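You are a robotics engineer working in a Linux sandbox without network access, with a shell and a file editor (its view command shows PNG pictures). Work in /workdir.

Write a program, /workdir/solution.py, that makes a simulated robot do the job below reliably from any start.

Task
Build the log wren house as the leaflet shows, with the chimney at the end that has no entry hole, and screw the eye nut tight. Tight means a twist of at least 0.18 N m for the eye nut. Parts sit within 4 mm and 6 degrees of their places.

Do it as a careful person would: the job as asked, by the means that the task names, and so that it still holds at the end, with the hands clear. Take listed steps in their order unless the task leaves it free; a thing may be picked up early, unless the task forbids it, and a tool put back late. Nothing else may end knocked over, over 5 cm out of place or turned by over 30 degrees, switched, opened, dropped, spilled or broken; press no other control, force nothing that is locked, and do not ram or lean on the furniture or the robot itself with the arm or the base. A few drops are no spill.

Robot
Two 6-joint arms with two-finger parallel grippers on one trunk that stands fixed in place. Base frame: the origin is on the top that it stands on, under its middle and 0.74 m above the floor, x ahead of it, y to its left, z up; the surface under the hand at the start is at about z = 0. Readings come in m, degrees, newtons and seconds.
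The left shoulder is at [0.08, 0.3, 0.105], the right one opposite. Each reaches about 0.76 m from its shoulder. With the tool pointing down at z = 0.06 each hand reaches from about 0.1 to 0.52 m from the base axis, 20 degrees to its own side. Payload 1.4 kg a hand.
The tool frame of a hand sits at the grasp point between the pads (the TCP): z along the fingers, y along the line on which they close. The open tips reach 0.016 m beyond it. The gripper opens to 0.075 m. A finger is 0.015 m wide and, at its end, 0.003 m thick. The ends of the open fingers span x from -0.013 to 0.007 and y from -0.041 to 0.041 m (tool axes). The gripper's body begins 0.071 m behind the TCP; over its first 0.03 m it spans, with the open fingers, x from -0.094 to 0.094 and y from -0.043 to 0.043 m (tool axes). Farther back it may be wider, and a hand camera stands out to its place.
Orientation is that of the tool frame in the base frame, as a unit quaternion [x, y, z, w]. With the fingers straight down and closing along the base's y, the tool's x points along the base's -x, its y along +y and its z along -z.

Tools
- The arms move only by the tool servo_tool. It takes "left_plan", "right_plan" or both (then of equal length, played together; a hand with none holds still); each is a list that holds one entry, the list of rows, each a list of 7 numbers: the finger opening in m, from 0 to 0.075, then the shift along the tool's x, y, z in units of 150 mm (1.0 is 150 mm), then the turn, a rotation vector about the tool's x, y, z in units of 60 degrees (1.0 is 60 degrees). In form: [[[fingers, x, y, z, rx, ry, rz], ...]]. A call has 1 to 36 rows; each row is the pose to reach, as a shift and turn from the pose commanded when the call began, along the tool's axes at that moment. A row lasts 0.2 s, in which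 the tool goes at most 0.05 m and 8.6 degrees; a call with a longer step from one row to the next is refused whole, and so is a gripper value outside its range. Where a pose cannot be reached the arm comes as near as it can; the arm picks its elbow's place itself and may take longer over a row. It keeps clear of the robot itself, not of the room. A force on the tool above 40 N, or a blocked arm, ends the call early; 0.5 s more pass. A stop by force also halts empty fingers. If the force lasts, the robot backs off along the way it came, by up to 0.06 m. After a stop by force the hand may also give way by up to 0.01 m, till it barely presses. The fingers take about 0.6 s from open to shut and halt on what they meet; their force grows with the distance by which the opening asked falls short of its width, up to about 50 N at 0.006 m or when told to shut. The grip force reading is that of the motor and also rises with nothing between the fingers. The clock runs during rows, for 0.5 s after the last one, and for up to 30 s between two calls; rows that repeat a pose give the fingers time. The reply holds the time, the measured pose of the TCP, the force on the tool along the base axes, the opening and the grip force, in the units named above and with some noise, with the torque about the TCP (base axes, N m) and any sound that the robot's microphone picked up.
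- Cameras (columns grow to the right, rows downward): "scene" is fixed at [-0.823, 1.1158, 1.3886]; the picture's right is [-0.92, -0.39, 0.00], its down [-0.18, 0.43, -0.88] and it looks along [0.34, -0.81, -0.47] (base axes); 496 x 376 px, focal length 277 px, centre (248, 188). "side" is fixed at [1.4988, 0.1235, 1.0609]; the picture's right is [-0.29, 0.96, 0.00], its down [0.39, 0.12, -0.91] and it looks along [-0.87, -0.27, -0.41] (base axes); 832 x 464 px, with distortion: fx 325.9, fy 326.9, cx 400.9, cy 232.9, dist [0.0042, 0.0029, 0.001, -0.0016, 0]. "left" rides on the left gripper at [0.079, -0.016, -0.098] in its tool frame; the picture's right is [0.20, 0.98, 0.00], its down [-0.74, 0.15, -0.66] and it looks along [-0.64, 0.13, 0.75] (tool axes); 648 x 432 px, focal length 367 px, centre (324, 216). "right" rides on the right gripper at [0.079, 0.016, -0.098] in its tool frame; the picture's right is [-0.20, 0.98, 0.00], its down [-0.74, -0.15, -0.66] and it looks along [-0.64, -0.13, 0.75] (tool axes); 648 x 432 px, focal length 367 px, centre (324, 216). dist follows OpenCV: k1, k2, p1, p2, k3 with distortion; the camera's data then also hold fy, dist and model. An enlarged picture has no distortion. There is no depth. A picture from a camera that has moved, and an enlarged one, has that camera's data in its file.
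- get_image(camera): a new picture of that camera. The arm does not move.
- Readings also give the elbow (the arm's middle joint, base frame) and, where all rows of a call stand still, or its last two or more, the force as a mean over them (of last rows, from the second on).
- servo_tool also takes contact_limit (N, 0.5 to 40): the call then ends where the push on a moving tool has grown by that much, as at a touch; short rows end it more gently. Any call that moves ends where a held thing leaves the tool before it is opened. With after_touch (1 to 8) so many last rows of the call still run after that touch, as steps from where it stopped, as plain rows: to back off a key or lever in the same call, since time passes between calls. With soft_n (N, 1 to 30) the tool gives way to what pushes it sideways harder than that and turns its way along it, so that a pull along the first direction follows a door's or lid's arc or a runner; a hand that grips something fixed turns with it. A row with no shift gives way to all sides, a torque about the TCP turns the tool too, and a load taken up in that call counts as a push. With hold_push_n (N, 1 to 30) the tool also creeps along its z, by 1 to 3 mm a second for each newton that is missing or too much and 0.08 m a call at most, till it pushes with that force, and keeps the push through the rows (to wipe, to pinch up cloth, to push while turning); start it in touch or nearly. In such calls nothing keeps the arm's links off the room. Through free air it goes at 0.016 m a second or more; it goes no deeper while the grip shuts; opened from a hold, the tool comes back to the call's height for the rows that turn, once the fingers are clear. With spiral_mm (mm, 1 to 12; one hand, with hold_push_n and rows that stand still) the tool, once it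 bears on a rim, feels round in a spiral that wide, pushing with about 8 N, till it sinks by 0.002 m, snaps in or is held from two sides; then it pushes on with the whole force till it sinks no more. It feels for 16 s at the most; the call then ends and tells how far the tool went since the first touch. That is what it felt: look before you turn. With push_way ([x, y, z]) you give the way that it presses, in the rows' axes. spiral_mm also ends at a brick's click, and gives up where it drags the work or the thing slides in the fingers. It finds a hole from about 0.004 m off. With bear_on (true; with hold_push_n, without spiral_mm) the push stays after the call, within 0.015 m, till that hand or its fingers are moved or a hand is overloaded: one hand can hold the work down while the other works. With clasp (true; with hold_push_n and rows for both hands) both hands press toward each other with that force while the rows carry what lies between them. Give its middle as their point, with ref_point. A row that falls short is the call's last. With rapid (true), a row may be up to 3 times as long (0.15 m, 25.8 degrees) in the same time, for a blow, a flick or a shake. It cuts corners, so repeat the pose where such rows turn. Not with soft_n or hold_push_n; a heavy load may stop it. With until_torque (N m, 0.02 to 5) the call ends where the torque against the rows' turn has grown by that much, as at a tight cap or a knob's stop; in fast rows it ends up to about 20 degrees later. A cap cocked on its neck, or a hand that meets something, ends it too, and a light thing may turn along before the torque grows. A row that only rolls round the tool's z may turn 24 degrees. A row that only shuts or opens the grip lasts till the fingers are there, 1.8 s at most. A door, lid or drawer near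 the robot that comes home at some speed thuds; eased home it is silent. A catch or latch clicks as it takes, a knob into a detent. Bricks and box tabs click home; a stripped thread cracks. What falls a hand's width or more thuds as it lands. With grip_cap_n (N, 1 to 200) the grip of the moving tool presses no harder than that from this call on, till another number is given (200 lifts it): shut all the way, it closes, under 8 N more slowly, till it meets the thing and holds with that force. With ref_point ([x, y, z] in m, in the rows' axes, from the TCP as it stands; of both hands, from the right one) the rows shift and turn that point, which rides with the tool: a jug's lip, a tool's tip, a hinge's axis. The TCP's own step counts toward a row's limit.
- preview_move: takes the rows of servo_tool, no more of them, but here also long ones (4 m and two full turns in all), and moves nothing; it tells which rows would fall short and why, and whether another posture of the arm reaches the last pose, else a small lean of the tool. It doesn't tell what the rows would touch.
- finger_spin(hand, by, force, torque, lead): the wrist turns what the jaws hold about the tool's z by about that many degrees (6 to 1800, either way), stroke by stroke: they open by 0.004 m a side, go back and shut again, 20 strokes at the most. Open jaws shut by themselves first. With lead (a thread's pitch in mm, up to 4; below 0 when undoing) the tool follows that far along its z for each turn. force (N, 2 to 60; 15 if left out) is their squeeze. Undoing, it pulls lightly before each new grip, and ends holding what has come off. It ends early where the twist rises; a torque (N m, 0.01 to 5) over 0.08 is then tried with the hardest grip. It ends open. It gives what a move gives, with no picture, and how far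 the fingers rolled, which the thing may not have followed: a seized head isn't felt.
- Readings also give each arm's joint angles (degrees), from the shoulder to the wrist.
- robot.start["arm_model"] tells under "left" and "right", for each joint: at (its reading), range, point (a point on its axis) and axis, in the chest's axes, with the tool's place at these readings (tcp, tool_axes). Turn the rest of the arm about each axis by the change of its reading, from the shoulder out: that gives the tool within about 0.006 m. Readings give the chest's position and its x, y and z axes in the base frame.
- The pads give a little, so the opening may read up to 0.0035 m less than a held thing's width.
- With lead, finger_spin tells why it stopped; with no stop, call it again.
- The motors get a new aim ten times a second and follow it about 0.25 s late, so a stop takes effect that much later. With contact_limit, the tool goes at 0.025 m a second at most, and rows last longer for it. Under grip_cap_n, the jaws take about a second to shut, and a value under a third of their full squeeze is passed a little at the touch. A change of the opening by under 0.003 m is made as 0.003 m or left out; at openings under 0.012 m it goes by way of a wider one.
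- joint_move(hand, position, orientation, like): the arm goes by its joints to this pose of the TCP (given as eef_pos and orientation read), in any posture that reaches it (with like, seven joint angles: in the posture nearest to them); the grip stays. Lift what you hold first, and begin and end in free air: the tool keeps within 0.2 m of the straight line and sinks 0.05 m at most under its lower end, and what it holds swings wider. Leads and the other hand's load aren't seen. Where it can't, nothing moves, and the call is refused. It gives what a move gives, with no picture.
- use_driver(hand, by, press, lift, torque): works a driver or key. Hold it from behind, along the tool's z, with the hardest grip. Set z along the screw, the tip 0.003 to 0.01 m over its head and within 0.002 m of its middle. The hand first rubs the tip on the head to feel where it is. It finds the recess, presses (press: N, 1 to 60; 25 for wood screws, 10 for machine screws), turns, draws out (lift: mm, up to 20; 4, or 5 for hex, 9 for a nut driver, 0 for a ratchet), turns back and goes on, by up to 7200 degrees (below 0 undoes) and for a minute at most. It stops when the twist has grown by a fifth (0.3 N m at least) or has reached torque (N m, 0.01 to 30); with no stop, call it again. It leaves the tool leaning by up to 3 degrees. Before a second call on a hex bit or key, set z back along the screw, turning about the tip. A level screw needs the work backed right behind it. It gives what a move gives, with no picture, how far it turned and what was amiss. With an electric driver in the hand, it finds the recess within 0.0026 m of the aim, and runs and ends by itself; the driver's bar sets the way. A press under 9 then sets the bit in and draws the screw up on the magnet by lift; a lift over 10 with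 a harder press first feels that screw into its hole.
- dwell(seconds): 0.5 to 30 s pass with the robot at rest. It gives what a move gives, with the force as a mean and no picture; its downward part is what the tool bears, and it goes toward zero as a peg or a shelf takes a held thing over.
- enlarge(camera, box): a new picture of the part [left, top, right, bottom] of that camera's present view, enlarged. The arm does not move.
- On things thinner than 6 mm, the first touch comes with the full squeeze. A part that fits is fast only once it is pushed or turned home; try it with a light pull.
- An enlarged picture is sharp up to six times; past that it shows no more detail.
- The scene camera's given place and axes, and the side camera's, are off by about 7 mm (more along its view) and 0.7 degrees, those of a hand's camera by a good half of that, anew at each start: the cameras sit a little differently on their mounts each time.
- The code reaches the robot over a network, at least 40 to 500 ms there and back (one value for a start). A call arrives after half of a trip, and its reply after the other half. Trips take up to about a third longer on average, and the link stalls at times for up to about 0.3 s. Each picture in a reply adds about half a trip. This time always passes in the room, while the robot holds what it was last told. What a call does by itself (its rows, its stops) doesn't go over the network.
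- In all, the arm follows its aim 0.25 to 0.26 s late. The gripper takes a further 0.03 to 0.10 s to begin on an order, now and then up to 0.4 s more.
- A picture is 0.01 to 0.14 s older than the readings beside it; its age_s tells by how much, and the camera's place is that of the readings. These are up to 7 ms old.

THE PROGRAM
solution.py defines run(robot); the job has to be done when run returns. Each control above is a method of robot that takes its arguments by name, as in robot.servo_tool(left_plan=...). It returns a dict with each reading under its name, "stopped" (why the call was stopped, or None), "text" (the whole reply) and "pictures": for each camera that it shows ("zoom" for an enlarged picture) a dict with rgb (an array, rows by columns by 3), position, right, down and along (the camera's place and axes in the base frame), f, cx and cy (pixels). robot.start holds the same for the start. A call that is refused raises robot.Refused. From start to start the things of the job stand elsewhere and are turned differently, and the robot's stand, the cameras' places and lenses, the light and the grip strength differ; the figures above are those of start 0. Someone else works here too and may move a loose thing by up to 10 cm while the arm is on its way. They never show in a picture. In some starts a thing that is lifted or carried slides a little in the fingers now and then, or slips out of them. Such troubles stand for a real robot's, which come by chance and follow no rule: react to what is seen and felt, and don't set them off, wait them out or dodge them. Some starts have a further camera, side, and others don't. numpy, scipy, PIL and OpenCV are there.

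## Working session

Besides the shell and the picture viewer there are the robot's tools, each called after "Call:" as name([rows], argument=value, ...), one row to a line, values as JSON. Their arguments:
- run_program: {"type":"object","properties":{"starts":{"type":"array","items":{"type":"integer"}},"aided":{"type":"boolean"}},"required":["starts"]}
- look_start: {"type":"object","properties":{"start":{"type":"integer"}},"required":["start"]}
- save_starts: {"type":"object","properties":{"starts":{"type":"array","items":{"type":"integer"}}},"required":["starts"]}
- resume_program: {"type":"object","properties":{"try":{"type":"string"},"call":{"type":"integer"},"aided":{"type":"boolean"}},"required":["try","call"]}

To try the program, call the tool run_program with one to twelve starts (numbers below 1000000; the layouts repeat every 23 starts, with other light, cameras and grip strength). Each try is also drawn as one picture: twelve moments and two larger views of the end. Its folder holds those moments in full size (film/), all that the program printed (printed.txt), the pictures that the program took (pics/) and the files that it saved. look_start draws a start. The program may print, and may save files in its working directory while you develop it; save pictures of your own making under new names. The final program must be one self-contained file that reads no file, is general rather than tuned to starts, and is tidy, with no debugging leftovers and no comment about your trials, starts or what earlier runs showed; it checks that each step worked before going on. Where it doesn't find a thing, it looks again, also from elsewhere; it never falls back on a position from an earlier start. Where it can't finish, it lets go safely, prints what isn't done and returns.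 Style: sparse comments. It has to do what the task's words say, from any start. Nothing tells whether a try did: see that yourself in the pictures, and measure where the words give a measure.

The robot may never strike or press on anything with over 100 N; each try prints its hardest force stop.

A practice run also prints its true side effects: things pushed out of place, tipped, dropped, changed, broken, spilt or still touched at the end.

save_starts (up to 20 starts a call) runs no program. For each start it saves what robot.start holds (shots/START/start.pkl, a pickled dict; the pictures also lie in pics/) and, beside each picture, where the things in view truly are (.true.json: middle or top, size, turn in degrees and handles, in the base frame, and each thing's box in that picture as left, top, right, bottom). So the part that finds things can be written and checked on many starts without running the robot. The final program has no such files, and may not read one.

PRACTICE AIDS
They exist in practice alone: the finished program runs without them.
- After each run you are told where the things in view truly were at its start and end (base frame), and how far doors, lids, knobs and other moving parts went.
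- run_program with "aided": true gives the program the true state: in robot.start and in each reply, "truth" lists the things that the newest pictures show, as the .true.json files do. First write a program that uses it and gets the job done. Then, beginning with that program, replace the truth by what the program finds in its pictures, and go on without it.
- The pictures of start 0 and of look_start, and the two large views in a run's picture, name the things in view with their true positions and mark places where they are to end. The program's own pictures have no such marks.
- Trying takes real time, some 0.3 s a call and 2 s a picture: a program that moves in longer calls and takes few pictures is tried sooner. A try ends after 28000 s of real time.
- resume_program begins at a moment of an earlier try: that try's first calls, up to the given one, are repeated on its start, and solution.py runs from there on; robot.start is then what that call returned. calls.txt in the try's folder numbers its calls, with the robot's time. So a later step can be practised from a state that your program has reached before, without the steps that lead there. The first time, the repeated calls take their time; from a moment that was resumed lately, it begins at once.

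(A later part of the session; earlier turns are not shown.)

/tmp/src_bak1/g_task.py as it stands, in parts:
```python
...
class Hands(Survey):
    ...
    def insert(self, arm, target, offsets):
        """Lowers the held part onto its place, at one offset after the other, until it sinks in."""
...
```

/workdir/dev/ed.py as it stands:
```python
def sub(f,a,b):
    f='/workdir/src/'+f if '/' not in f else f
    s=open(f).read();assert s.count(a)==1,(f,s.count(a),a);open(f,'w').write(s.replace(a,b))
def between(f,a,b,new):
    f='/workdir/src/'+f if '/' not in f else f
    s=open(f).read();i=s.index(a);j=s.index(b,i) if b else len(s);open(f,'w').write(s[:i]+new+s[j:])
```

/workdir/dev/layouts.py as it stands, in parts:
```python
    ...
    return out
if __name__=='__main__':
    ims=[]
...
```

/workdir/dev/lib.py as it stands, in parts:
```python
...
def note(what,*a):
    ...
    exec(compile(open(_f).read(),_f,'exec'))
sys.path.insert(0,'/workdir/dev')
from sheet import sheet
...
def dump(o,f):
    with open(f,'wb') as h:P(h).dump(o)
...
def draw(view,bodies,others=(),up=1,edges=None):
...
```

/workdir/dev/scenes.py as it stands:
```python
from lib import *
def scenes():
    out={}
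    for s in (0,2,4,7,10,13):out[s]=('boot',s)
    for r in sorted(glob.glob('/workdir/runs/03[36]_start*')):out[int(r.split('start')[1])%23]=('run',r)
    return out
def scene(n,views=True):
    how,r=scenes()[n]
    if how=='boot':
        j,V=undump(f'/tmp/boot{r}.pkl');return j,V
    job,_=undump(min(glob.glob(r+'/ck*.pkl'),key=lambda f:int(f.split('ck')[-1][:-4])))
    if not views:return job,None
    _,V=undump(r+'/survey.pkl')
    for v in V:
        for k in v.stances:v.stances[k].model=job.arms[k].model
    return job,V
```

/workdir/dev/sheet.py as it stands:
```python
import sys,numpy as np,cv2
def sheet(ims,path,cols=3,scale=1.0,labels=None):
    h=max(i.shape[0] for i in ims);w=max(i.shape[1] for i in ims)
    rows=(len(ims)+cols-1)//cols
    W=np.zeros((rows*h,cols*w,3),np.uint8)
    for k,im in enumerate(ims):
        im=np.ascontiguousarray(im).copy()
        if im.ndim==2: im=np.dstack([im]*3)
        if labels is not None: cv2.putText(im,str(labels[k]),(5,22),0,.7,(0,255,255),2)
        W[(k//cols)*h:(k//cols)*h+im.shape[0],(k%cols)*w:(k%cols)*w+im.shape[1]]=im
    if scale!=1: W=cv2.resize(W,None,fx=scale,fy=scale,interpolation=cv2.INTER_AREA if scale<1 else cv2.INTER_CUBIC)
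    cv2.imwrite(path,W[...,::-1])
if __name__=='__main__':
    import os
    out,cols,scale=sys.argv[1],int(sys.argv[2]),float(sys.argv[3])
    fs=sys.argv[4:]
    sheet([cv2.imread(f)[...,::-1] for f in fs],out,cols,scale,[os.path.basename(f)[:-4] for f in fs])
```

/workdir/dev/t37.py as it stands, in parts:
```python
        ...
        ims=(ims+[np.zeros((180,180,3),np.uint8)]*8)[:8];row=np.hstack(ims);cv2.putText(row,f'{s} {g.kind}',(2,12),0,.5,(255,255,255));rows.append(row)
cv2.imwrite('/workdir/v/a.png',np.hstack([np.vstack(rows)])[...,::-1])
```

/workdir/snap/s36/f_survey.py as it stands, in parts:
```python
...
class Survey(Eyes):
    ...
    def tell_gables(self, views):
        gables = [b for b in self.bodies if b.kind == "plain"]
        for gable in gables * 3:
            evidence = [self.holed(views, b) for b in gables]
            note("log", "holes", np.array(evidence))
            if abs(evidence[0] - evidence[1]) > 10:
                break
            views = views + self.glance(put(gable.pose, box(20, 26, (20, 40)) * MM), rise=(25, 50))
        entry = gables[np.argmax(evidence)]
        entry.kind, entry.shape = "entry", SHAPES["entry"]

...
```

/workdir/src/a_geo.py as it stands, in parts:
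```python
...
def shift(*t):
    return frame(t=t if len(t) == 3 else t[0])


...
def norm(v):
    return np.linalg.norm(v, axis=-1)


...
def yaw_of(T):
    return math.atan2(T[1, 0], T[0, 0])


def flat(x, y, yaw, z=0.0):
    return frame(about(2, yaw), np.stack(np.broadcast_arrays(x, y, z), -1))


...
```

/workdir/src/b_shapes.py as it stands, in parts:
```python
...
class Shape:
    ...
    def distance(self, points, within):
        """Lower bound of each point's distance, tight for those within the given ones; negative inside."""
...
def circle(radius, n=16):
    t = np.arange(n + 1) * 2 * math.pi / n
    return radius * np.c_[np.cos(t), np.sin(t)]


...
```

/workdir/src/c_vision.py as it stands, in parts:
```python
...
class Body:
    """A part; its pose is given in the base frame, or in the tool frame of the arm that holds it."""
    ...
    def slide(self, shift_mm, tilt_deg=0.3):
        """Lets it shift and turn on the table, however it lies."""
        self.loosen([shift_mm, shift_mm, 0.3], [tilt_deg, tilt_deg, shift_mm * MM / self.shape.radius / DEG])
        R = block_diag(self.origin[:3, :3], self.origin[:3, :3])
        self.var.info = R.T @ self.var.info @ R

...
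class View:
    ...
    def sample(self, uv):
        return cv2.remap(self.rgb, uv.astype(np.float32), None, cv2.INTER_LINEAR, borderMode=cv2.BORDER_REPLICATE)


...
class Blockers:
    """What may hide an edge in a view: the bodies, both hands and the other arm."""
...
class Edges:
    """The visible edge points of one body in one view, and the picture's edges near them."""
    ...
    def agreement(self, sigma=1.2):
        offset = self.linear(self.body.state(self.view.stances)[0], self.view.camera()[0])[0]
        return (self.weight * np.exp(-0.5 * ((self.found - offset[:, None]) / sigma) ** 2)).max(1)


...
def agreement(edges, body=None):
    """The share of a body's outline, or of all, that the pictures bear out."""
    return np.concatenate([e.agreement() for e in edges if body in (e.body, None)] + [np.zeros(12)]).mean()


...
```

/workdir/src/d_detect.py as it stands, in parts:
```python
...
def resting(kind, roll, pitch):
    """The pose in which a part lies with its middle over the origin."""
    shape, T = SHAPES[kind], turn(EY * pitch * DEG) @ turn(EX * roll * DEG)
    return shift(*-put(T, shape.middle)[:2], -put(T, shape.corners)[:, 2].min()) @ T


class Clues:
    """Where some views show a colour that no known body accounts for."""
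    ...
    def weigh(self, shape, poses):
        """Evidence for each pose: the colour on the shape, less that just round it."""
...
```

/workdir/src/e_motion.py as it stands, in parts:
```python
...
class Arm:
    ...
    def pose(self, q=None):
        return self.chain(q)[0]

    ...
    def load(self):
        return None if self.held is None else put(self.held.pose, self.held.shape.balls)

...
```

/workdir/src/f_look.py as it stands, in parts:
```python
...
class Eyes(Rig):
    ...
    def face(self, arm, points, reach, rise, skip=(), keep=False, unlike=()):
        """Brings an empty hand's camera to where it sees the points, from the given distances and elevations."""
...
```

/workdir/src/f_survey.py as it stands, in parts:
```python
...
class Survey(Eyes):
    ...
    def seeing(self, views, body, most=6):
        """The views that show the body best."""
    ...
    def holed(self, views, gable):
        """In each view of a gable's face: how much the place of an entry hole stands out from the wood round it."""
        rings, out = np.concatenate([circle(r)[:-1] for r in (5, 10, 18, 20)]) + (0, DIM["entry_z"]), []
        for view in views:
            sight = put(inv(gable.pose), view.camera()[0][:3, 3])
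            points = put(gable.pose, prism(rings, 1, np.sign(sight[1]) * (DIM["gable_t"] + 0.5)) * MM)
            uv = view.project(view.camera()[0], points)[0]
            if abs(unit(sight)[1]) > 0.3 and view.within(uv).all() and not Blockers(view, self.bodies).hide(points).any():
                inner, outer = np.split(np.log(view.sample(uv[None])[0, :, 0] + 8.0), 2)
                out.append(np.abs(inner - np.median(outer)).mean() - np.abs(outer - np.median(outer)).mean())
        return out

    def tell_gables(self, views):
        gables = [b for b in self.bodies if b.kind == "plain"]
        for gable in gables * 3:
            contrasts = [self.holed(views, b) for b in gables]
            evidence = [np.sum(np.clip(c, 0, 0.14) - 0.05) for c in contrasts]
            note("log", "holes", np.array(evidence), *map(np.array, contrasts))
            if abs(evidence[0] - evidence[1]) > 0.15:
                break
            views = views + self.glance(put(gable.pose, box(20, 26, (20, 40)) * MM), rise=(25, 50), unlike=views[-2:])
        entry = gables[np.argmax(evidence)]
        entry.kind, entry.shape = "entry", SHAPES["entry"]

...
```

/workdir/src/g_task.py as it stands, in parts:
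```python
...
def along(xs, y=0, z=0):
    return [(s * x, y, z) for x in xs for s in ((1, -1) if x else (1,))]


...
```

```bash
cd /workdir; cat > /tmp/e1.py <<'E'
import sys;sys.path.insert(0,'/workdir/dev')
from ed import *
f='f_survey.py'
sub(f,'''            contrasts = [self.holed(views, b) for b in gables]
            evidence = [np.sum(np.clip(c, 0, 0.14) - 0.05) for c in contrasts]
            note("log", "holes", np.array(evidence), *map(np.array, contrasts))
            if abs(evidence[0] - evidence[1]) > 0.15:''','''            evidence = [self.holed(views, b) for b in gables]
            note("log", "holes", evidence)
            if abs(evidence[0] - evidence[1]) > 1:''')
sub(f,'''"""In each view of a gable's face: how much the place of an entry hole stands out from the wood round it."""
        rings, out = np.concatenate([circle(r)[:-1] for r in (5, 10, 18, 20)]) + (0, DIM["entry_z"]), []''','''"""How many more views show an entry hole in a gable than a plain face."""
        rings, votes = np.concatenate([circle(r)[:-1] for r in (5, 10, 18, 20)]) + (0, DIM["entry_z"]), 0''')
sub(f,'''                inner, outer = np.split(np.log(view.sample(uv[None])[0, :, 0] + 8.0), 2)
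                out.append(np.abs(inner - np.median(outer)).mean() - np.abs(outer - np.median(outer)).mean())
        return out''','''                bright = np.log(view.sample(uv[None])[0, :, 0] + 8.0).reshape(2, -1)
                inner, outer = np.abs(bright - np.median(bright[1])).mean(1)
                votes += 1 if inner > outer + 0.02 else -1
        return votes''')
E
python /tmp/e1.py
cat > dev/t39.py <<'E'
from scenes import *
ims=[]
for n in sorted(scenes()):
    job,V=scene(n,False)
    im=np.full((330,400,3),255,np.uint8);f=lambda p:(int(200-p[1]*350),int(300-p[0]*350))
    for b in job.bodies:
        col=dict(nut=(255,0,0),chimney=(0,0,255),roof=(0,150,0),plain=(200,0,200),entry=(200,0,200),ridge=(200,150,0)).get(b.kind,(90,90,90))
        for p in b.shape.pieces:
            P=cv2.convexHull(np.array([f(q) for q in put(b.pose,p)]));cv2.polylines(im,[P],True,col,1,cv2.LINE_AA)
    for p in ((0,0),(.06,.3),(.06,-.3)):cv2.circle(im,f(p),12,(0,0,0),1)
    cv2.putText(im,str(n),(5,15),0,.5,(0,0,0));ims.append(im)
    print(n,job.base.pose[:2,3]*1e3,[(b.kind,(b.pose[:2,3]*1e3).round(),round(yaw_of(b.pose)/DEG)) for b in job.bodies if b.kind in('nut','chimney','leaflet','ridge')],job.table.low[1].round(3),job.table.high[1].round(3))
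cv2.imwrite('/workdir/v/a.png',np.vstack([np.hstack(ims[i:i+5]) for i in range(0,20,5)])[...,::-1])
E
python dev/t39.py
```

```text
0 [335.58 -26.08] [('leaflet', array([639., -46.]), -5), ('ridge', array([ 620., -366.]), -137), ('chimney', array([138., -40.]), 173), ('nut', array([ 178., -209.]), 121)] -0.462 0.41
1 [334.85  23.89] [('leaflet', array([601.,  60.]), -3), ('ridge', array([ 604., -271.]), 127), ('chimney', array([166., 124.]), -113), ('nut', array([192.,  14.]), -132)] -0.412 0.462
2 [335.77 -24.32] [('leaflet', array([642.,  26.]), -1), ('ridge', array([ 638., -329.]), 65), ('chimney', array([134.,   9.]), -53), ('nut', array([188., -23.]), 56)] -0.46 0.412
3 [335.78  74.89] [('leaflet', array([613., 144.]), 6), ('ridge', array([ 546., -194.]), 92), ('nut', array([181., -11.]), -107), ('chimney', array([144., 236.]), -81)] -0.362 0.51
4 [335.42 -23.94] [('leaflet', array([623., -71.]), 11), ('ridge', array([ 525., -387.]), 7), ('chimney', array([182.,  54.]), -77), ('nut', array([142.,   4.]), 47)] -0.46 0.41
5 [336.56 -74.33] [('leaflet', array([574., -73.]), -2), ('ridge', array([ 617., -387.]), 36), ('chimney', array([203.,  33.]), -84), ('nut', array([214., -60.]), 13)] -0.508 0.364
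6 [335.29 -24.75] [('leaflet', array([605.,  76.]), -5), ('ridge', array([ 580., -373.]), -7), ('chimney', array([133., -67.]), -69), ('nut', array([178., -77.]), 103)] -0.46 0.412
7 [335.88 -24.55] [('leaflet', array([594.,  64.]), -7), ('ridge', array([ 607., -335.]), -10), ('chimney', array([143., -57.]), -51), ('nut', array([211.,  31.]), -12)] -0.462 0.412
8 [336.47  24.76] [('leaflet', array([611.,  65.]), 1), ('ridge', array([ 641., -296.]), 53), ('chimney', array([215.,  51.]), -124), ('nut', array([129.,   1.]), 7)] -0.41 0.46
9 [336.   -25.33] [('leaflet', array([597., -12.]), 4), ('ridge', array([ 591., -329.]), 48), ('chimney', array([153., 165.]), -80), ('nut', array([142.,  34.]), 101)] -0.46 0.41
10 [335.1  -24.96] [('leaflet', array([624., -63.]), -2), ('ridge', array([ 526., -376.]), 9), ('chimney', array([206.,  25.]), 145), ('nut', array([172., -96.]), 64)] -0.46 0.412
11 [285.07 -74.82] [('leaflet', array([556., -51.]), 0), ('ridge', array([ 569., -384.]), 67), ('nut', array([  36., -164.]), 95), ('chimney', array([ 37., -88.]), 0)] -0.51 0.362
12 [335.06 -24.81] [('ridge', array([ 632., -369.]), 8), ('chimney', array([198.,  47.]), 84), ('nut', array([ 71., -79.]), 118), ('leaflet', array([ 610., -151.]), -13)] -0.46 0.41
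13 [336.06  24.73] [('leaflet', array([627.,   8.]), 4), ('ridge', array([ 559., -266.]), 89), ('chimney', array([199.,  16.]), -100), ('nut', array([132.,  38.]), -48)] -0.41 0.46
14 [336.59 -24.46] [('leaflet', array([608., -75.]), 15), ('ridge', array([ 590., -378.]), 2), ('chimney', array([ 90., -49.]), 94), ('nut', array([178., -10.]), 112)] -0.46 0.412
15 [335.24  75.24] [('leaflet', array([636., -30.]), 8), ('ridge', array([ 548., -292.]), 9), ('chimney', array([170., 113.]), -65), ('nut', array([111.,  48.]), -89)] -0.36 0.51
16 [335.14 -23.96] [('leaflet', array([637.,  84.]), -9), ('ridge', array([545., -87.]), 96), ('chimney', array([189.,  16.]), -56), ('nut', array([154., -42.]), -82)] -0.46 0.412
17 [285.12 -24.56] [('leaflet', array([554., -57.]), -5), ('ridge', array([ 559., -364.]), 156), ('chimney', array([ 67., 113.]), -34), ('nut', array([133.,  22.]), -46)] -0.46 0.41
18 [335.78 -25.32] [('leaflet', array([629., -94.]), 5), ('ridge', array([ 539., -354.]), 173), ('chimney', array([183.,   8.]), -63), ('nut', array([ 175., -103.]), 143)] -0.46 0.41
19 [335.86 -24.23] [('leaflet', array([641., -47.]), -8), ('ridge', array([ 482., -396.]), 18), ('chimney', array([213.,  41.]), -113), ('nut', array([ 92., -25.]), -13)] -0.46 0.412
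```

View /workdir/v/a.png

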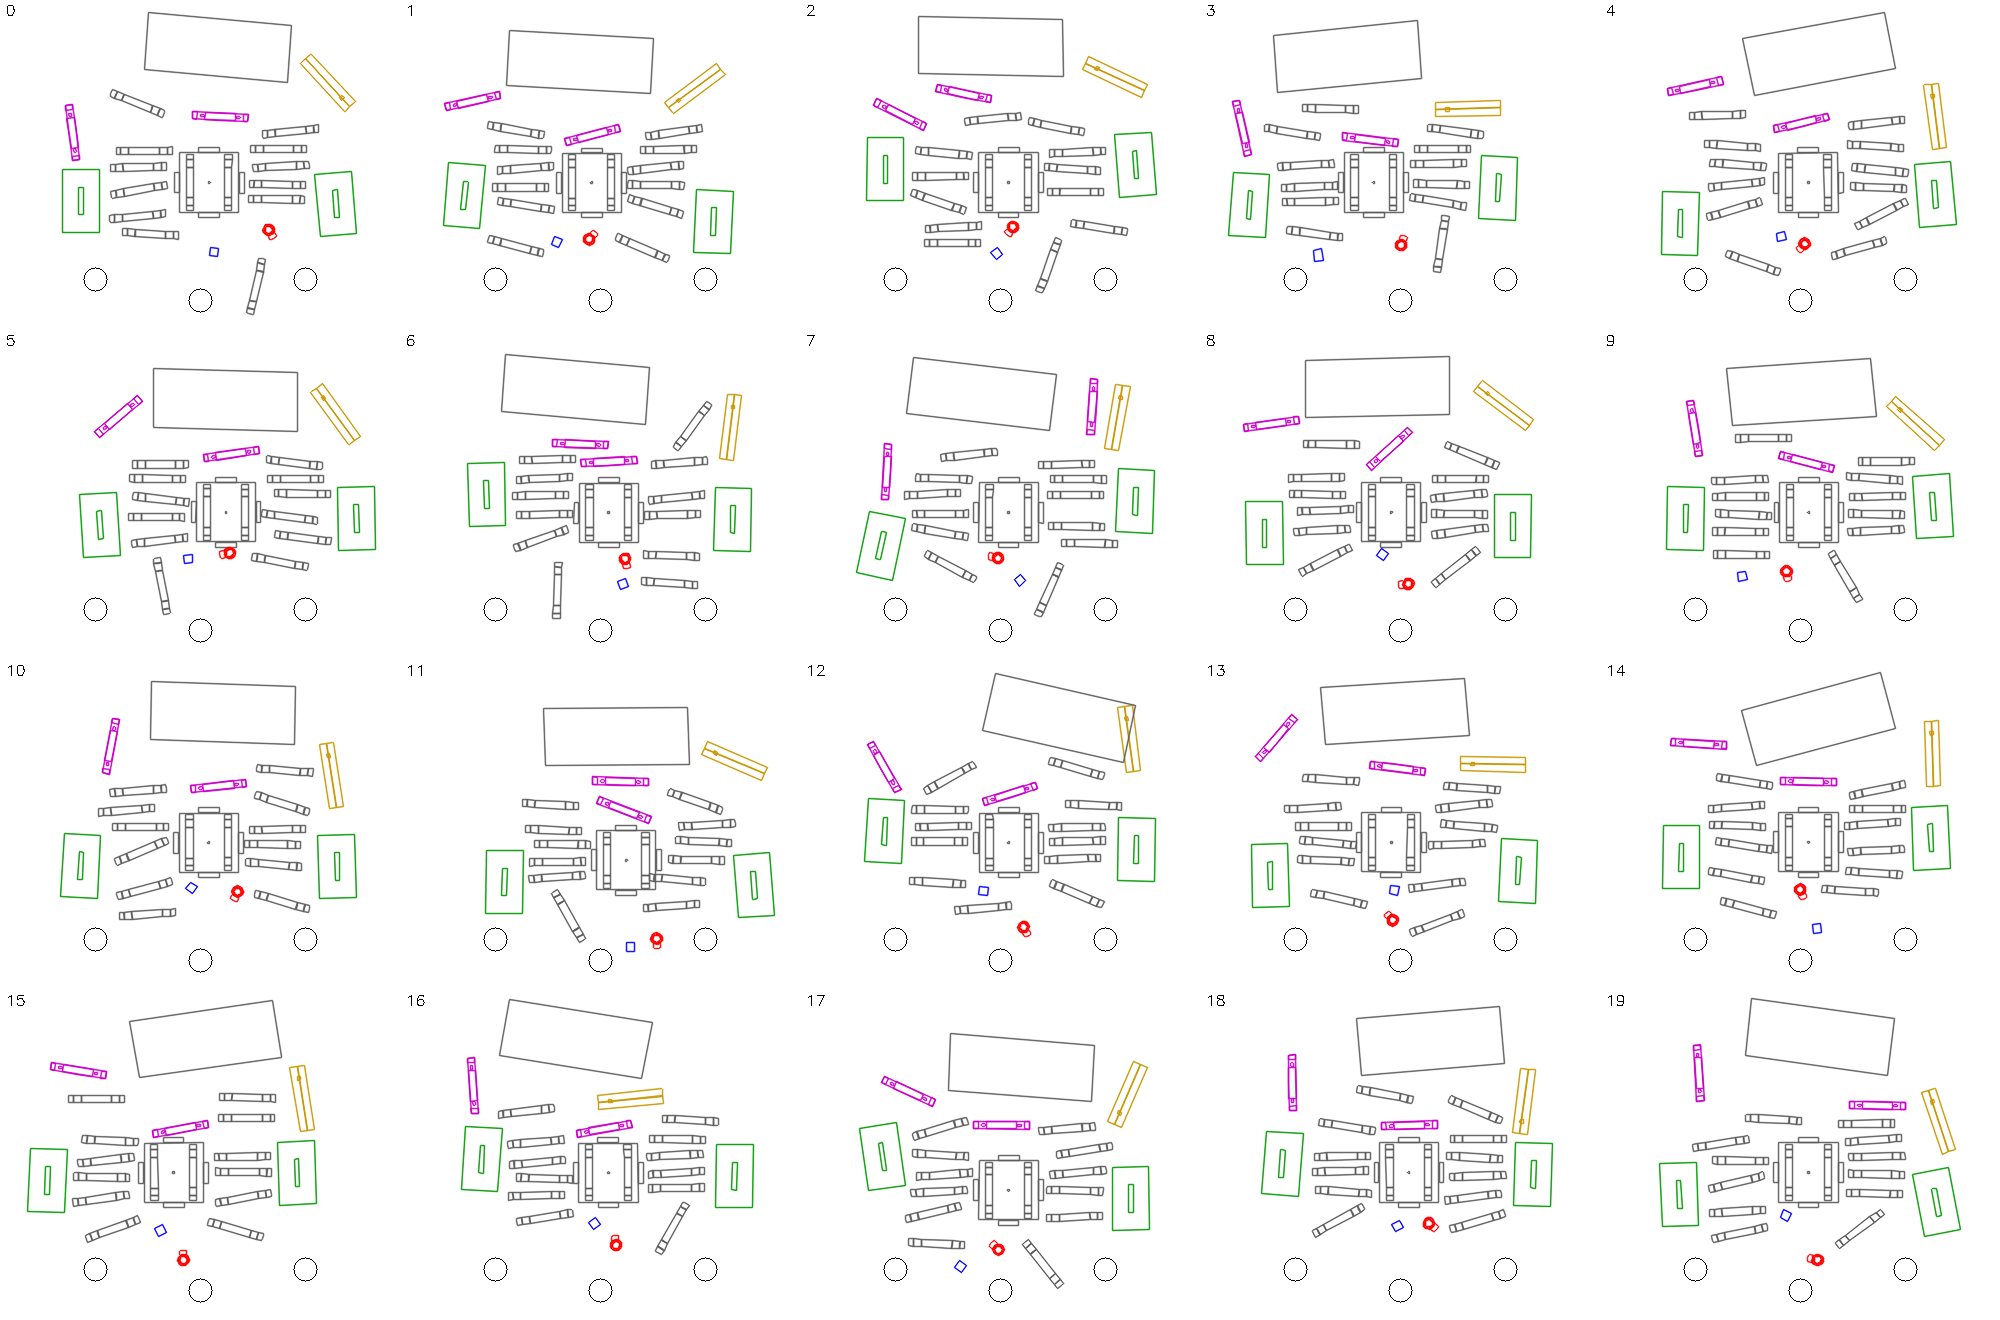

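```bash
cd /workdir; cat > dev/t40.py <<'E'
from scenes import *
ims=[]
for n,kind in ((3,'chimney'),(12,'leaflet'),(11,'chimney'),(11,'nut')):
    job,V=scene(n);b=[b for b in job.bodies if b.kind==kind][0];print(n,kind,b.pose)
    W=job.seeing(V,b,3)
    if n==12:W=[V[4],V[12],V[13]]
    row=[draw(v,[b],[o for o in job.bodies if o is not b]) for v in W]
    ims.append(np.hstack((row+[np.zeros((432,648,3),np.uint8)]*3)[:3]))
cv2.imwrite('/workdir/v/a.png',np.vstack(ims)[...,::-1])
E
python dev/t40.py; grep -E "chimney" runs/033_start26/log.txt | head -20 | cut -c1-200;  grep -E "leaflet" runs/036_start35/log.txt | head -20 | cut -c1-200
```

```text
3 chimney [[ 0.16  0.   -0.99  0.14]
 [-0.99  0.   -0.16  0.24]
 [-0.    1.    0.    0.01]
 [ 0.    0.    0.    1.  ]]
12 leaflet [[ 0.97  0.22 -0.    0.61]
 [-0.22  0.97  0.01 -0.15]
 [ 0.01 -0.01  1.    0.  ]
 [ 0.    0.    0.    1.  ]]
11 chimney [[ 1.   -0.   -0.    0.04]
 [ 0.    1.   -0.   -0.09]
 [ 0.    0.    1.    0.  ]
 [ 0.    0.    0.    1.  ]]
11 nut [[-0.09  0.23  0.97  0.04]
 [ 1.    0.02  0.09 -0.16]
 [-0.    0.97 -0.23  0.01]
 [ 0.    0.    0.    1.  ]]
[52 97s]   guess chimney (0, 0) 0.90 [737.6  352.19  -0.  ]
[52 97s]    settle chimney [0.29]
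[52 97s]   guess chimney (0, 0) 0.90 [737.34 352.12   0.  ]
[52 97s]    settle chimney [0.29]
[52 97s]   guess chimney (0, 0) 0.90 [737.55 352.01   0.  ]
[52 97s]    settle chimney [0.29]
[52 97s]   guess chimney (0, 0) 0.90 [735.81 350.62   0.  ]
[52 97s]    settle chimney [0.29]
[52 97s]   guess chimney (0, 0) 0.90 [735.85 350.84   0.  ]
[52 97s]    settle chimney [0.28]
[52 97s]   guess chimney (0, 0) 0.90 [735.49 350.85  -0.  ]
[52 97s]    settle chimney [0.3]
[58 138s]   guess chimney (0, 0) 0.48 [140.68 237.48   0.  ]
[58 138s]    settle chimney [0.36]
[58 138s]   guess chimney (90, 0) 0.39 [145.88 235.96  12.15]
[58 138s]    settle chimney [0.57]
[58 138s]   guess chimney (0, 0) 0.48 [140.8 237.7   0. ]
[58 138s]    settle chimney [0.34]
[58 138s]   guess chimney (90, 0) 0.39 [145.73 235.94  12.15]
[58 138s]    settle chimney [0.57]
[52 87s]   guess leaflet (0, 0) 0.00 [-73.96 -30.88   0.  ]
[52 87s]   guess leaflet (0, 0) 0.09 [628.43 -68.39   0.  ]
[52 87s]   guess leaflet (0, 0) 0.00 [ -20.65 -333.72    0.  ]
[52 87s]   guess leaflet (0, 0) 0.12 [632.52 -46.91   0.  ]
[52 87s]    settle leaflet [0.41 0.45]
[52 87s]   guess leaflet (0, 0) 0.10 [624.08 -92.87   0.  ]
[52 87s]   guess leaflet (0, 0) 0.13 [625.32 -83.59   0.  ]
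[52 87s]    settle leaflet [0.36 0.37]
[58 122s]   guess leaflet (0, 0) 0.03 [550.47  12.99  -0.  ]
[58 122s]   guess leaflet (0, 0) 0.03 [ 519.73 -191.66    0.  ]
[58 122s]   guess leaflet (0, 0) 0.03 [552.35  12.79   0.  ]
[61 127s]   guess leaflet (0, 0) 0.03 [556.5   25.96   0.  ]
[61 127s]   guess leaflet (0, 0) 0.02 [555.14  14.83   0.  ]
[61 127s]   guess leaflet (0, 0) 0.02 [556.75  24.83   0.  ]
[64 133s]   guess leaflet (0, 0) 0.01 [548.78 138.62   0.  ]
[64 133s]   guess leaflet (0, 0) -0.02 [555.07  12.05   0.  ]
[64 133s]   guess leaflet (0, 0) -0.01 [557.13  15.79   0.  ]
[67 139s]   guess leaflet (0, 0) -0.05 [ 512.54 -175.54    0.  ]
[67 139s]   guess leaflet (0, 0) -0.01 [ 339.79 -250.59    0.  ]
[67 139s]   guess leaflet (0, 0) -0.02 [ 526.67 -180.79    0.  ]
```

View /workdir/v/a.png

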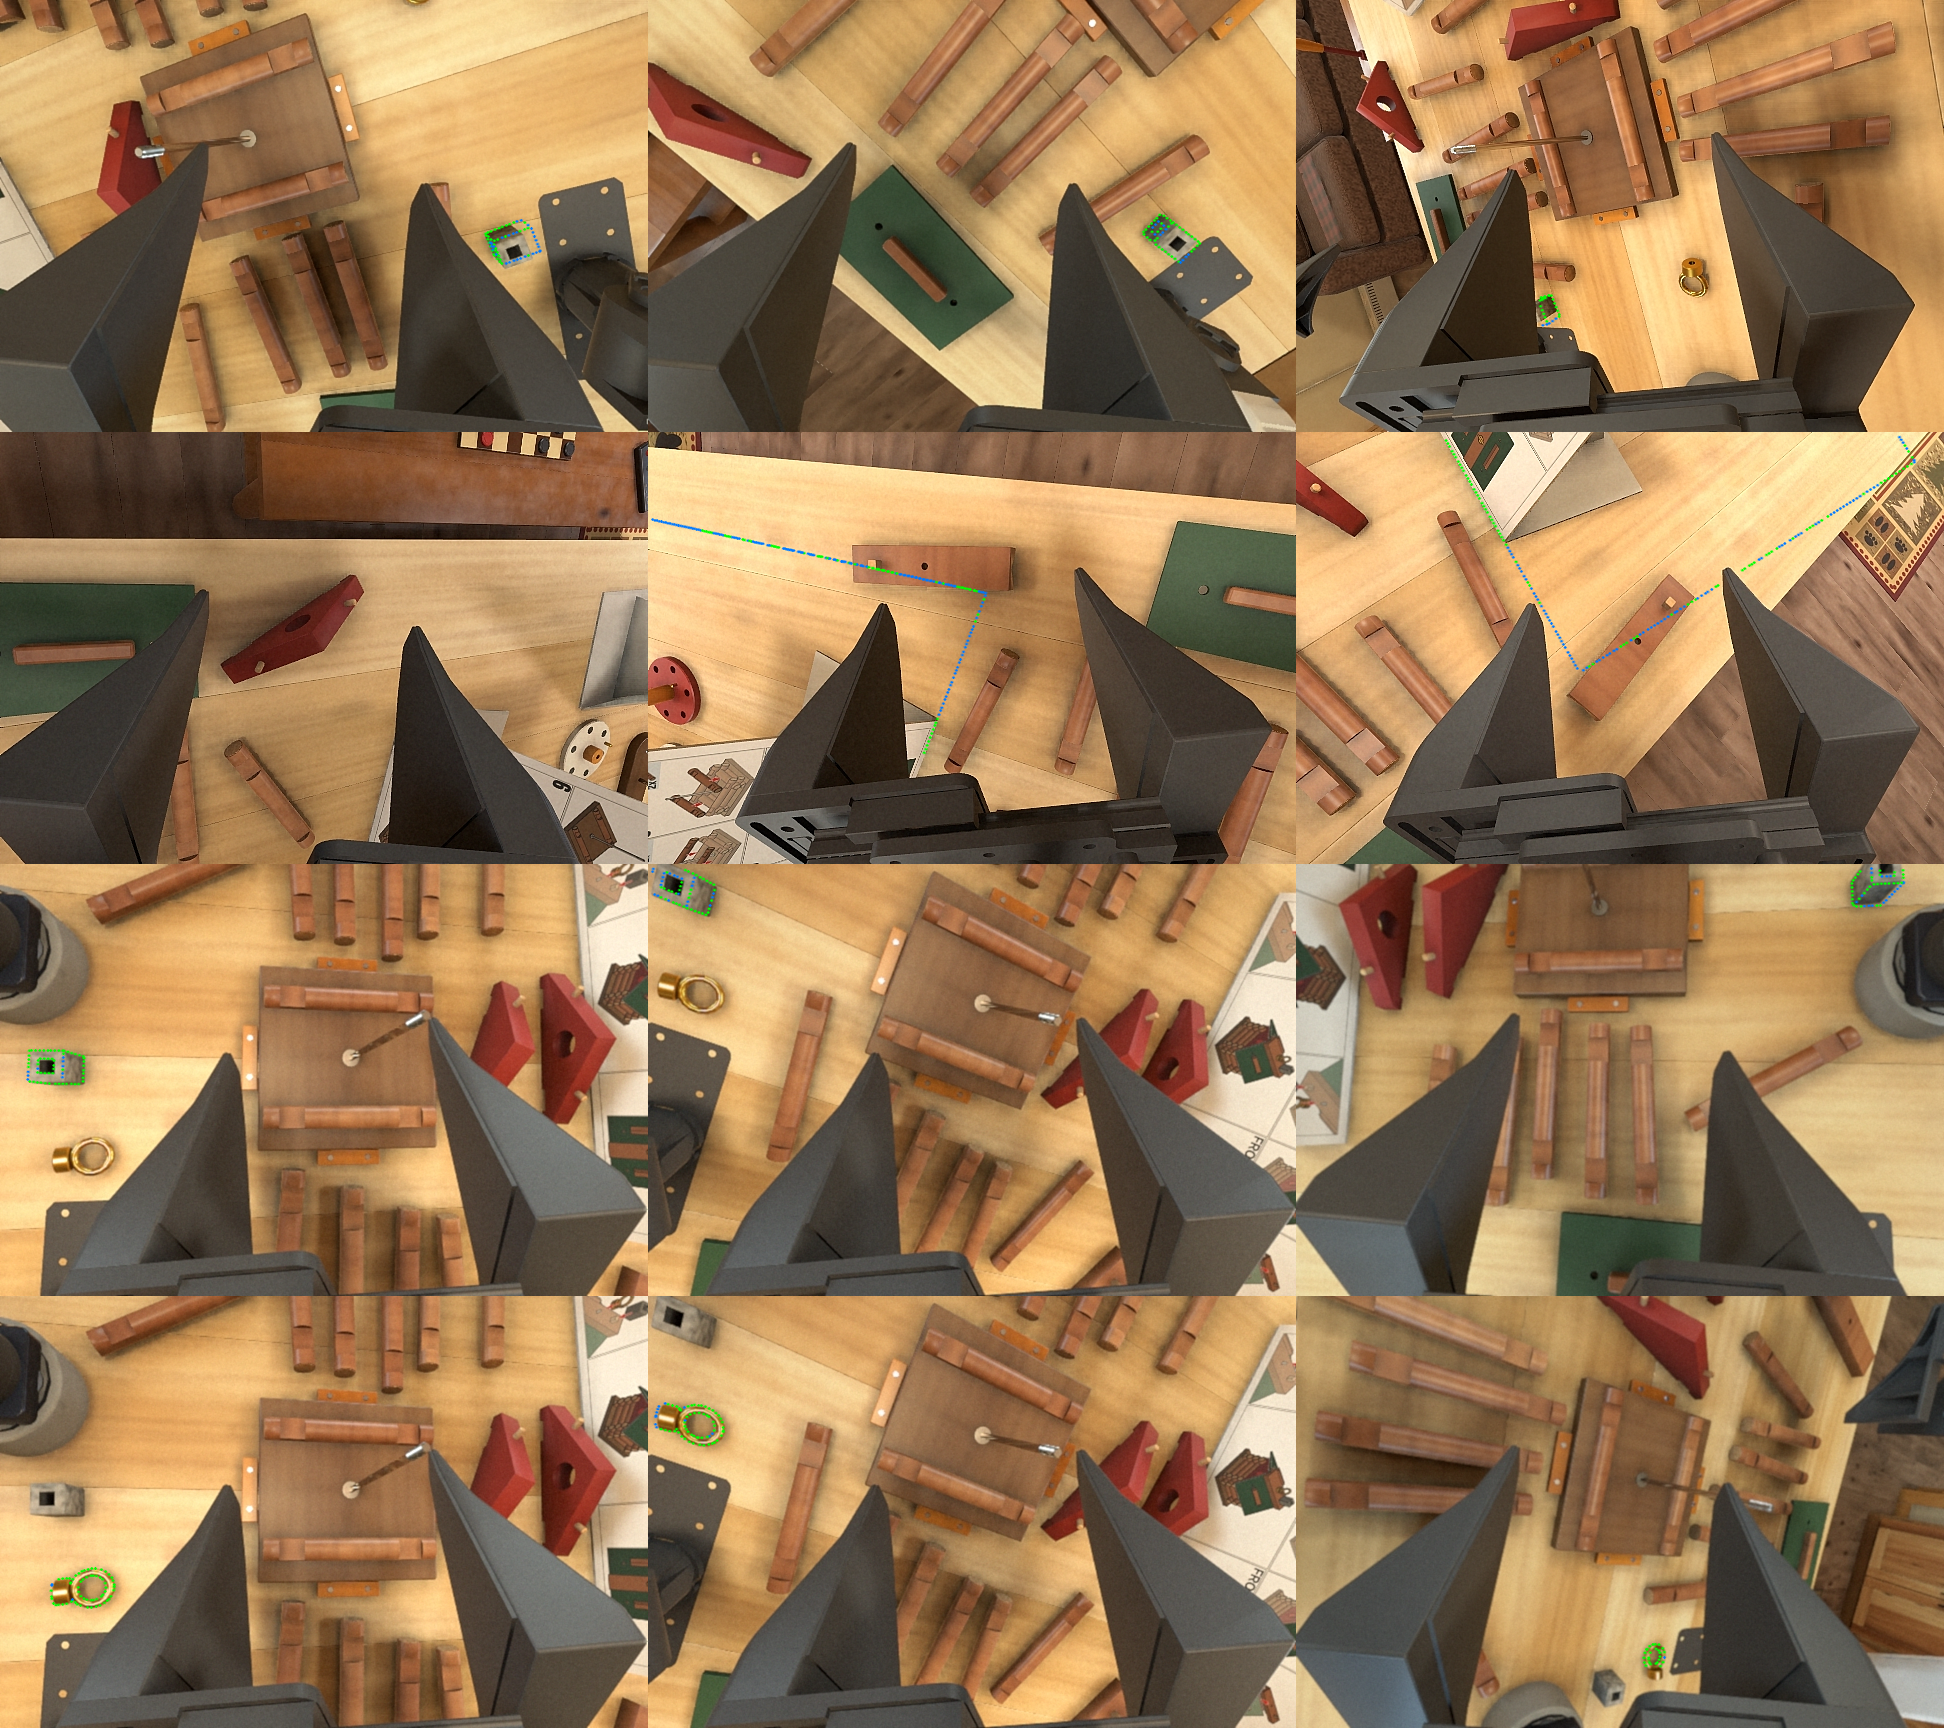

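```bash
cd /workdir; cat > dev/t41.py <<'E'
from scenes import *
R=np.random.default_rng(0);data={}
for n in sorted(scenes()):
    job,V=scene(n);cases=[]
    for b in job.bodies:
        if b.kind in('base','cleats') or (n,b.kind) in((3,'chimney'),(12,'leaflet')):continue
        if b.kind=='log' and R.random()<.6:continue
        rest=[o for o in job.bodies if o is not b]
        cases.append(('true',b.kind,b.pose,job.bodies.index(b)))
        for how in('slid','gone'):
            if how=='slid':
                d=(.15 if b.kind=='leaflet' else .03 if b.shape.radius>.05 else .012)*R.choice((-1,1))
                T=b.pose@shift(d*(b.shape.long if b.shape.radius>.05 else EX))
            else:
                if b.kind=='leaflet':continue
                for _ in range(300):
                    T=flat(*R.uniform((.05,-.4),(.65,.4)),R.uniform(-3,3))@resting(b.kind,*RESTS[b.kind][0]);P=put(T,b.shape.balls)
                    if min(o.shape.distance(put(inv(o.pose),P),.01).min() for o in job.bodies+job.fixtures)>-.001:break
            g=Body(b.kind,T);g.slide(5);W=job.seeing(V,g,4)
            if not W:continue
            fit(W,[g],[g.var],rest,(5,2.5,1.2))
            if gap(g.pose,b.pose)[0]>.008:cases.append((how,b.kind,g.pose,job.bodies.index(b)))
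    data[n]=cases;print(n,len(cases),flush=True)
pickle.dump(data,open('/tmp/cases.pkl','wb'))
E
time python dev/t41.py | tail -1
cat > dev/t42.py <<'E'
from scenes import *
data=pickle.load(open('/tmp/cases.pkl','rb'));out=[]
for n,cases in data.items():
    job,V=scene(n)
    for how,kind,T,i in cases:
        g=Body(kind,T);rest=[o for o in job.bodies if o is not job.bodies[i]];E=[]
        for v in job.seeing(V,g,4):
            e=Edges(v,g,Blockers(v,[g,*rest]),1.2*MM)
            if e.count>3:
                steps=np.arange(-12,13);grid=e.uv[:,None]+steps[None,:,None]*e.normal[:,None]
                E.append((np.stack([v.sample(grid+k*e.tangent[:,None]) for k in range(-4,5)]),np.abs(g.shape.along[e.index]@g.shape.long)>.7,e.rim,e.agreement(),e.scale))
        if E:out.append((n,how,kind,E))
pickle.dump(out,open('/tmp/prof.pkl','wb'))
E
time python dev/t42.py; ls -la /tmp/prof.pkl
```

```text
19 38
-rw-r--r-- 1 agent agent 188806919 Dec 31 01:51 /tmp/prof.pkl
real	1m27.429s
user	1m26.044s
sys	0m0.150s

real	0m38.828s
user	0m37.994s
sys	0m0.264s
```

```bash
cd /workdir; cat > dev/t43.py <<'E'
from lib import *
D=pickle.load(open('/tmp/prof.pkl','rb'))
def agree(P,scale,along=2,off=12,thr=.03,gain=(2.5,1.2),sigma=1.2,floor=0,rel=.5,reach=None,chance=0):
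    rgb=P[4-along:5+along].mean(0);r=int(np.clip(1.2*MM*scale,3,8)) if reach is None else reach
    rgb=rgb[:,8-r:25-8+r];steps=np.arange(-r-4,r+5)
    colour=np.log(rgb+off)@np.array([[.3,gain[0],0],[.55,-gain[0],gain[1]],[.15,0,-gain[1]]])
    slope=(colour[:,2:]-colour[:,:-2])/2;size=norm(slope)
    sharp=norm(slope[:,3:-3]-.35*(slope[:,6:]+slope[:,:-6]))
    left,mid,right=size[:,2:-4],size[:,3:-3],size[:,4:-2]
    st=np.where((mid>=left)&(mid>right),np.minimum(sharp,mid),0)
    place=steps[4:-4]+.5*(left-right)/np.minimum(left-2*mid+right,-1e-9)
    t=np.hypot(thr,floor*np.percentile(size,30,axis=1,keepdims=True))
    w=st**2/(st**2+t**2)*(st/np.maximum(st.max(1,keepdims=True),1e-6))**rel
    return (w*np.exp(-.5*(place/sigma)**2)).max(1)
def score(E,**k):
    a=np.concatenate([agree(e[0],e[4],**k) for e in E]);l=np.concatenate([e[1] for e in E])
    return math.sqrt(np.prod([a[g].sum()/(g.sum()+5) for g in(l,~l)]))
def report(**k):
    S=np.array([score(d[3],**k) for d in D]);how=np.array([d[1] for d in D]);kind=np.array([d[2] for d in D]);t=how=='true'
    line=''
    for ks in(('log',),('plain','entry','roof','ridge'),('chimney','nut'),('leaflet',)):
        m=np.isin(kind,ks);a=S[m&t];b=S[m&(how=='slid')];c=S[m&(how=='gone')]
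        line+=f' | {a.min():.2f} {a.mean():.2f} slid {b.mean():.2f} {b.max():.2f} d{(a.mean()-b.mean())/math.hypot(a.std(),b.std()):.1f}'+(f' gone {c.max():.2f}' if len(c) else '')
    print(k,'\n  ',line,flush=True)
if __name__=='__main__':
    report();report(thr=.06);report(thr=.06,off=25);report(floor=3);report(floor=3,thr=.05);report(along=4,thr=.05);report(sigma=.8,thr=.05);report(gain=(1.2,.6),thr=.05);report(reach=8,thr=.05,rel=1);report(gain=(1.2,.6),thr=.05,floor=3,along=4,sigma=.9)
E
python dev/t43.py
```

```text
{} 
    | 0.49 0.77 slid 0.43 0.55 d3.9 gone 0.37 | 0.57 0.79 slid 0.36 0.50 d4.8 gone 0.37 | 0.48 0.73 slid 0.36 0.47 d4.4 gone 0.26 | 0.56 0.75 slid 0.34 0.53 d3.8
{'thr': 0.06} 
    | 0.38 0.68 slid 0.30 0.44 d3.6 gone 0.21 | 0.53 0.76 slid 0.25 0.37 d5.6 gone 0.24 | 0.40 0.68 slid 0.28 0.42 d4.3 gone 0.17 | 0.50 0.69 slid 0.23 0.46 d3.9
{'thr': 0.06, 'off': 25} 
    | 0.35 0.66 slid 0.28 0.42 d3.5 gone 0.19 | 0.52 0.75 slid 0.23 0.35 d5.7 gone 0.19 | 0.39 0.68 slid 0.26 0.41 d4.3 gone 0.15 | 0.49 0.68 slid 0.22 0.45 d3.9
{'floor': 3} 
    | 0.31 0.60 slid 0.27 0.40 d3.2 gone 0.18 | 0.46 0.71 slid 0.25 0.36 d4.5 gone 0.20 | 0.36 0.59 slid 0.22 0.32 d4.2 gone 0.15 | 0.49 0.69 slid 0.25 0.43 d4.2
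{'floor': 3, 'thr': 0.05} 
    | 0.28 0.57 slid 0.24 0.38 d3.1 gone 0.16 | 0.45 0.70 slid 0.21 0.33 d4.8 gone 0.16 | 0.34 0.58 slid 0.20 0.31 d4.2 gone 0.12 | 0.47 0.66 slid 0.21 0.41 d4.1
{'along': 4, 'thr': 0.05} 
    | 0.38 0.70 slid 0.30 0.45 d3.8 gone 0.21 | 0.54 0.76 slid 0.25 0.38 d5.7 gone 0.23 | 0.42 0.69 slid 0.28 0.41 d4.3 gone 0.17 | 0.52 0.71 slid 0.24 0.46 d4.1
{'sigma': 0.8, 'thr': 0.05} 
    | 0.32 0.63 slid 0.28 0.39 d3.2 gone 0.19 | 0.40 0.67 slid 0.22 0.33 d4.0 gone 0.20 | 0.30 0.60 slid 0.23 0.35 d3.7 gone 0.14 | 0.39 0.62 slid 0.21 0.43 d3.1
{'gain': (1.2, 0.6), 'thr': 0.05} 
    | 0.34 0.65 slid 0.27 0.42 d3.4 gone 0.19 | 0.52 0.76 slid 0.23 0.34 d5.5 gone 0.21 | 0.39 0.67 slid 0.27 0.42 d4.2 gone 0.16 | 0.51 0.69 slid 0.22 0.46 d4.2
{'reach': 8, 'thr': 0.05, 'rel': 1} 
    | 0.37 0.69 slid 0.28 0.42 d4.0 gone 0.20 | 0.52 0.74 slid 0.25 0.37 d5.4 gone 0.20 | 0.42 0.61 slid 0.22 0.37 d4.5 gone 0.16 | 0.48 0.69 slid 0.23 0.43 d3.9
{'gain': (1.2, 0.6), 'thr': 0.05, 'floor': 3, 'along': 4, 'sigma': 0.9} 
    | 0.20 0.48 slid 0.16 0.32 d2.8 gone 0.11 | 0.36 0.63 slid 0.15 0.26 d3.8 gone 0.10 | 0.25 0.48 slid 0.14 0.24 d3.3 gone 0.08 | 0.38 0.58 slid 0.15 0.36 d3.7
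```

```bash
cd /workdir; cat > dev/t44.py <<'E'
from scenes import *
ims=[]
for n in (12,16,5):
    job,V=scene(n);b=[b for b in job.bodies if b.kind=='leaflet'][0]
    if n==12:b.set(flat(.65,.01,-.22))
    W=job.seeing(V,b,5);C=Clues(W,job.table,[job.base,job.cleats],'paper');print(n,job.table.colours,C.weigh(b.shape,b.pose[None]),len(W))
    pad=[np.zeros((216,324,3),np.uint8)]*5
    ims.append(np.hstack(([cv2.resize(draw(v,[b]),None,fx=.5,fy=.5,interpolation=cv2.INTER_AREA) for v in W]+pad)[:5]))
    ims.append(np.hstack(([cv2.resize(np.dstack([(m*127+128).astype(np.uint8)]*3),None,fx=.5,fy=.5) for m in C.maps]+pad)[:5]))
cv2.imwrite('/workdir/v/a.png',np.vstack(ims)[...,::-1])
E
python dev/t44.py
```

```text
12 {1: array([0.25, 0.4 , 4.83], dtype=float32), -1: array([0.26, 0.43, 5.09], dtype=float32)} [0.17] 3
16 {1: array([0.29, 0.46, 5.07], dtype=float32), -1: array([0.32, 0.48, 4.94], dtype=float32)} [0.49] 5
5 {1: array([0.28, 0.46, 5.05], dtype=float32), -1: array([0.27, 0.46, 4.98], dtype=float32)} [0.48] 5
```

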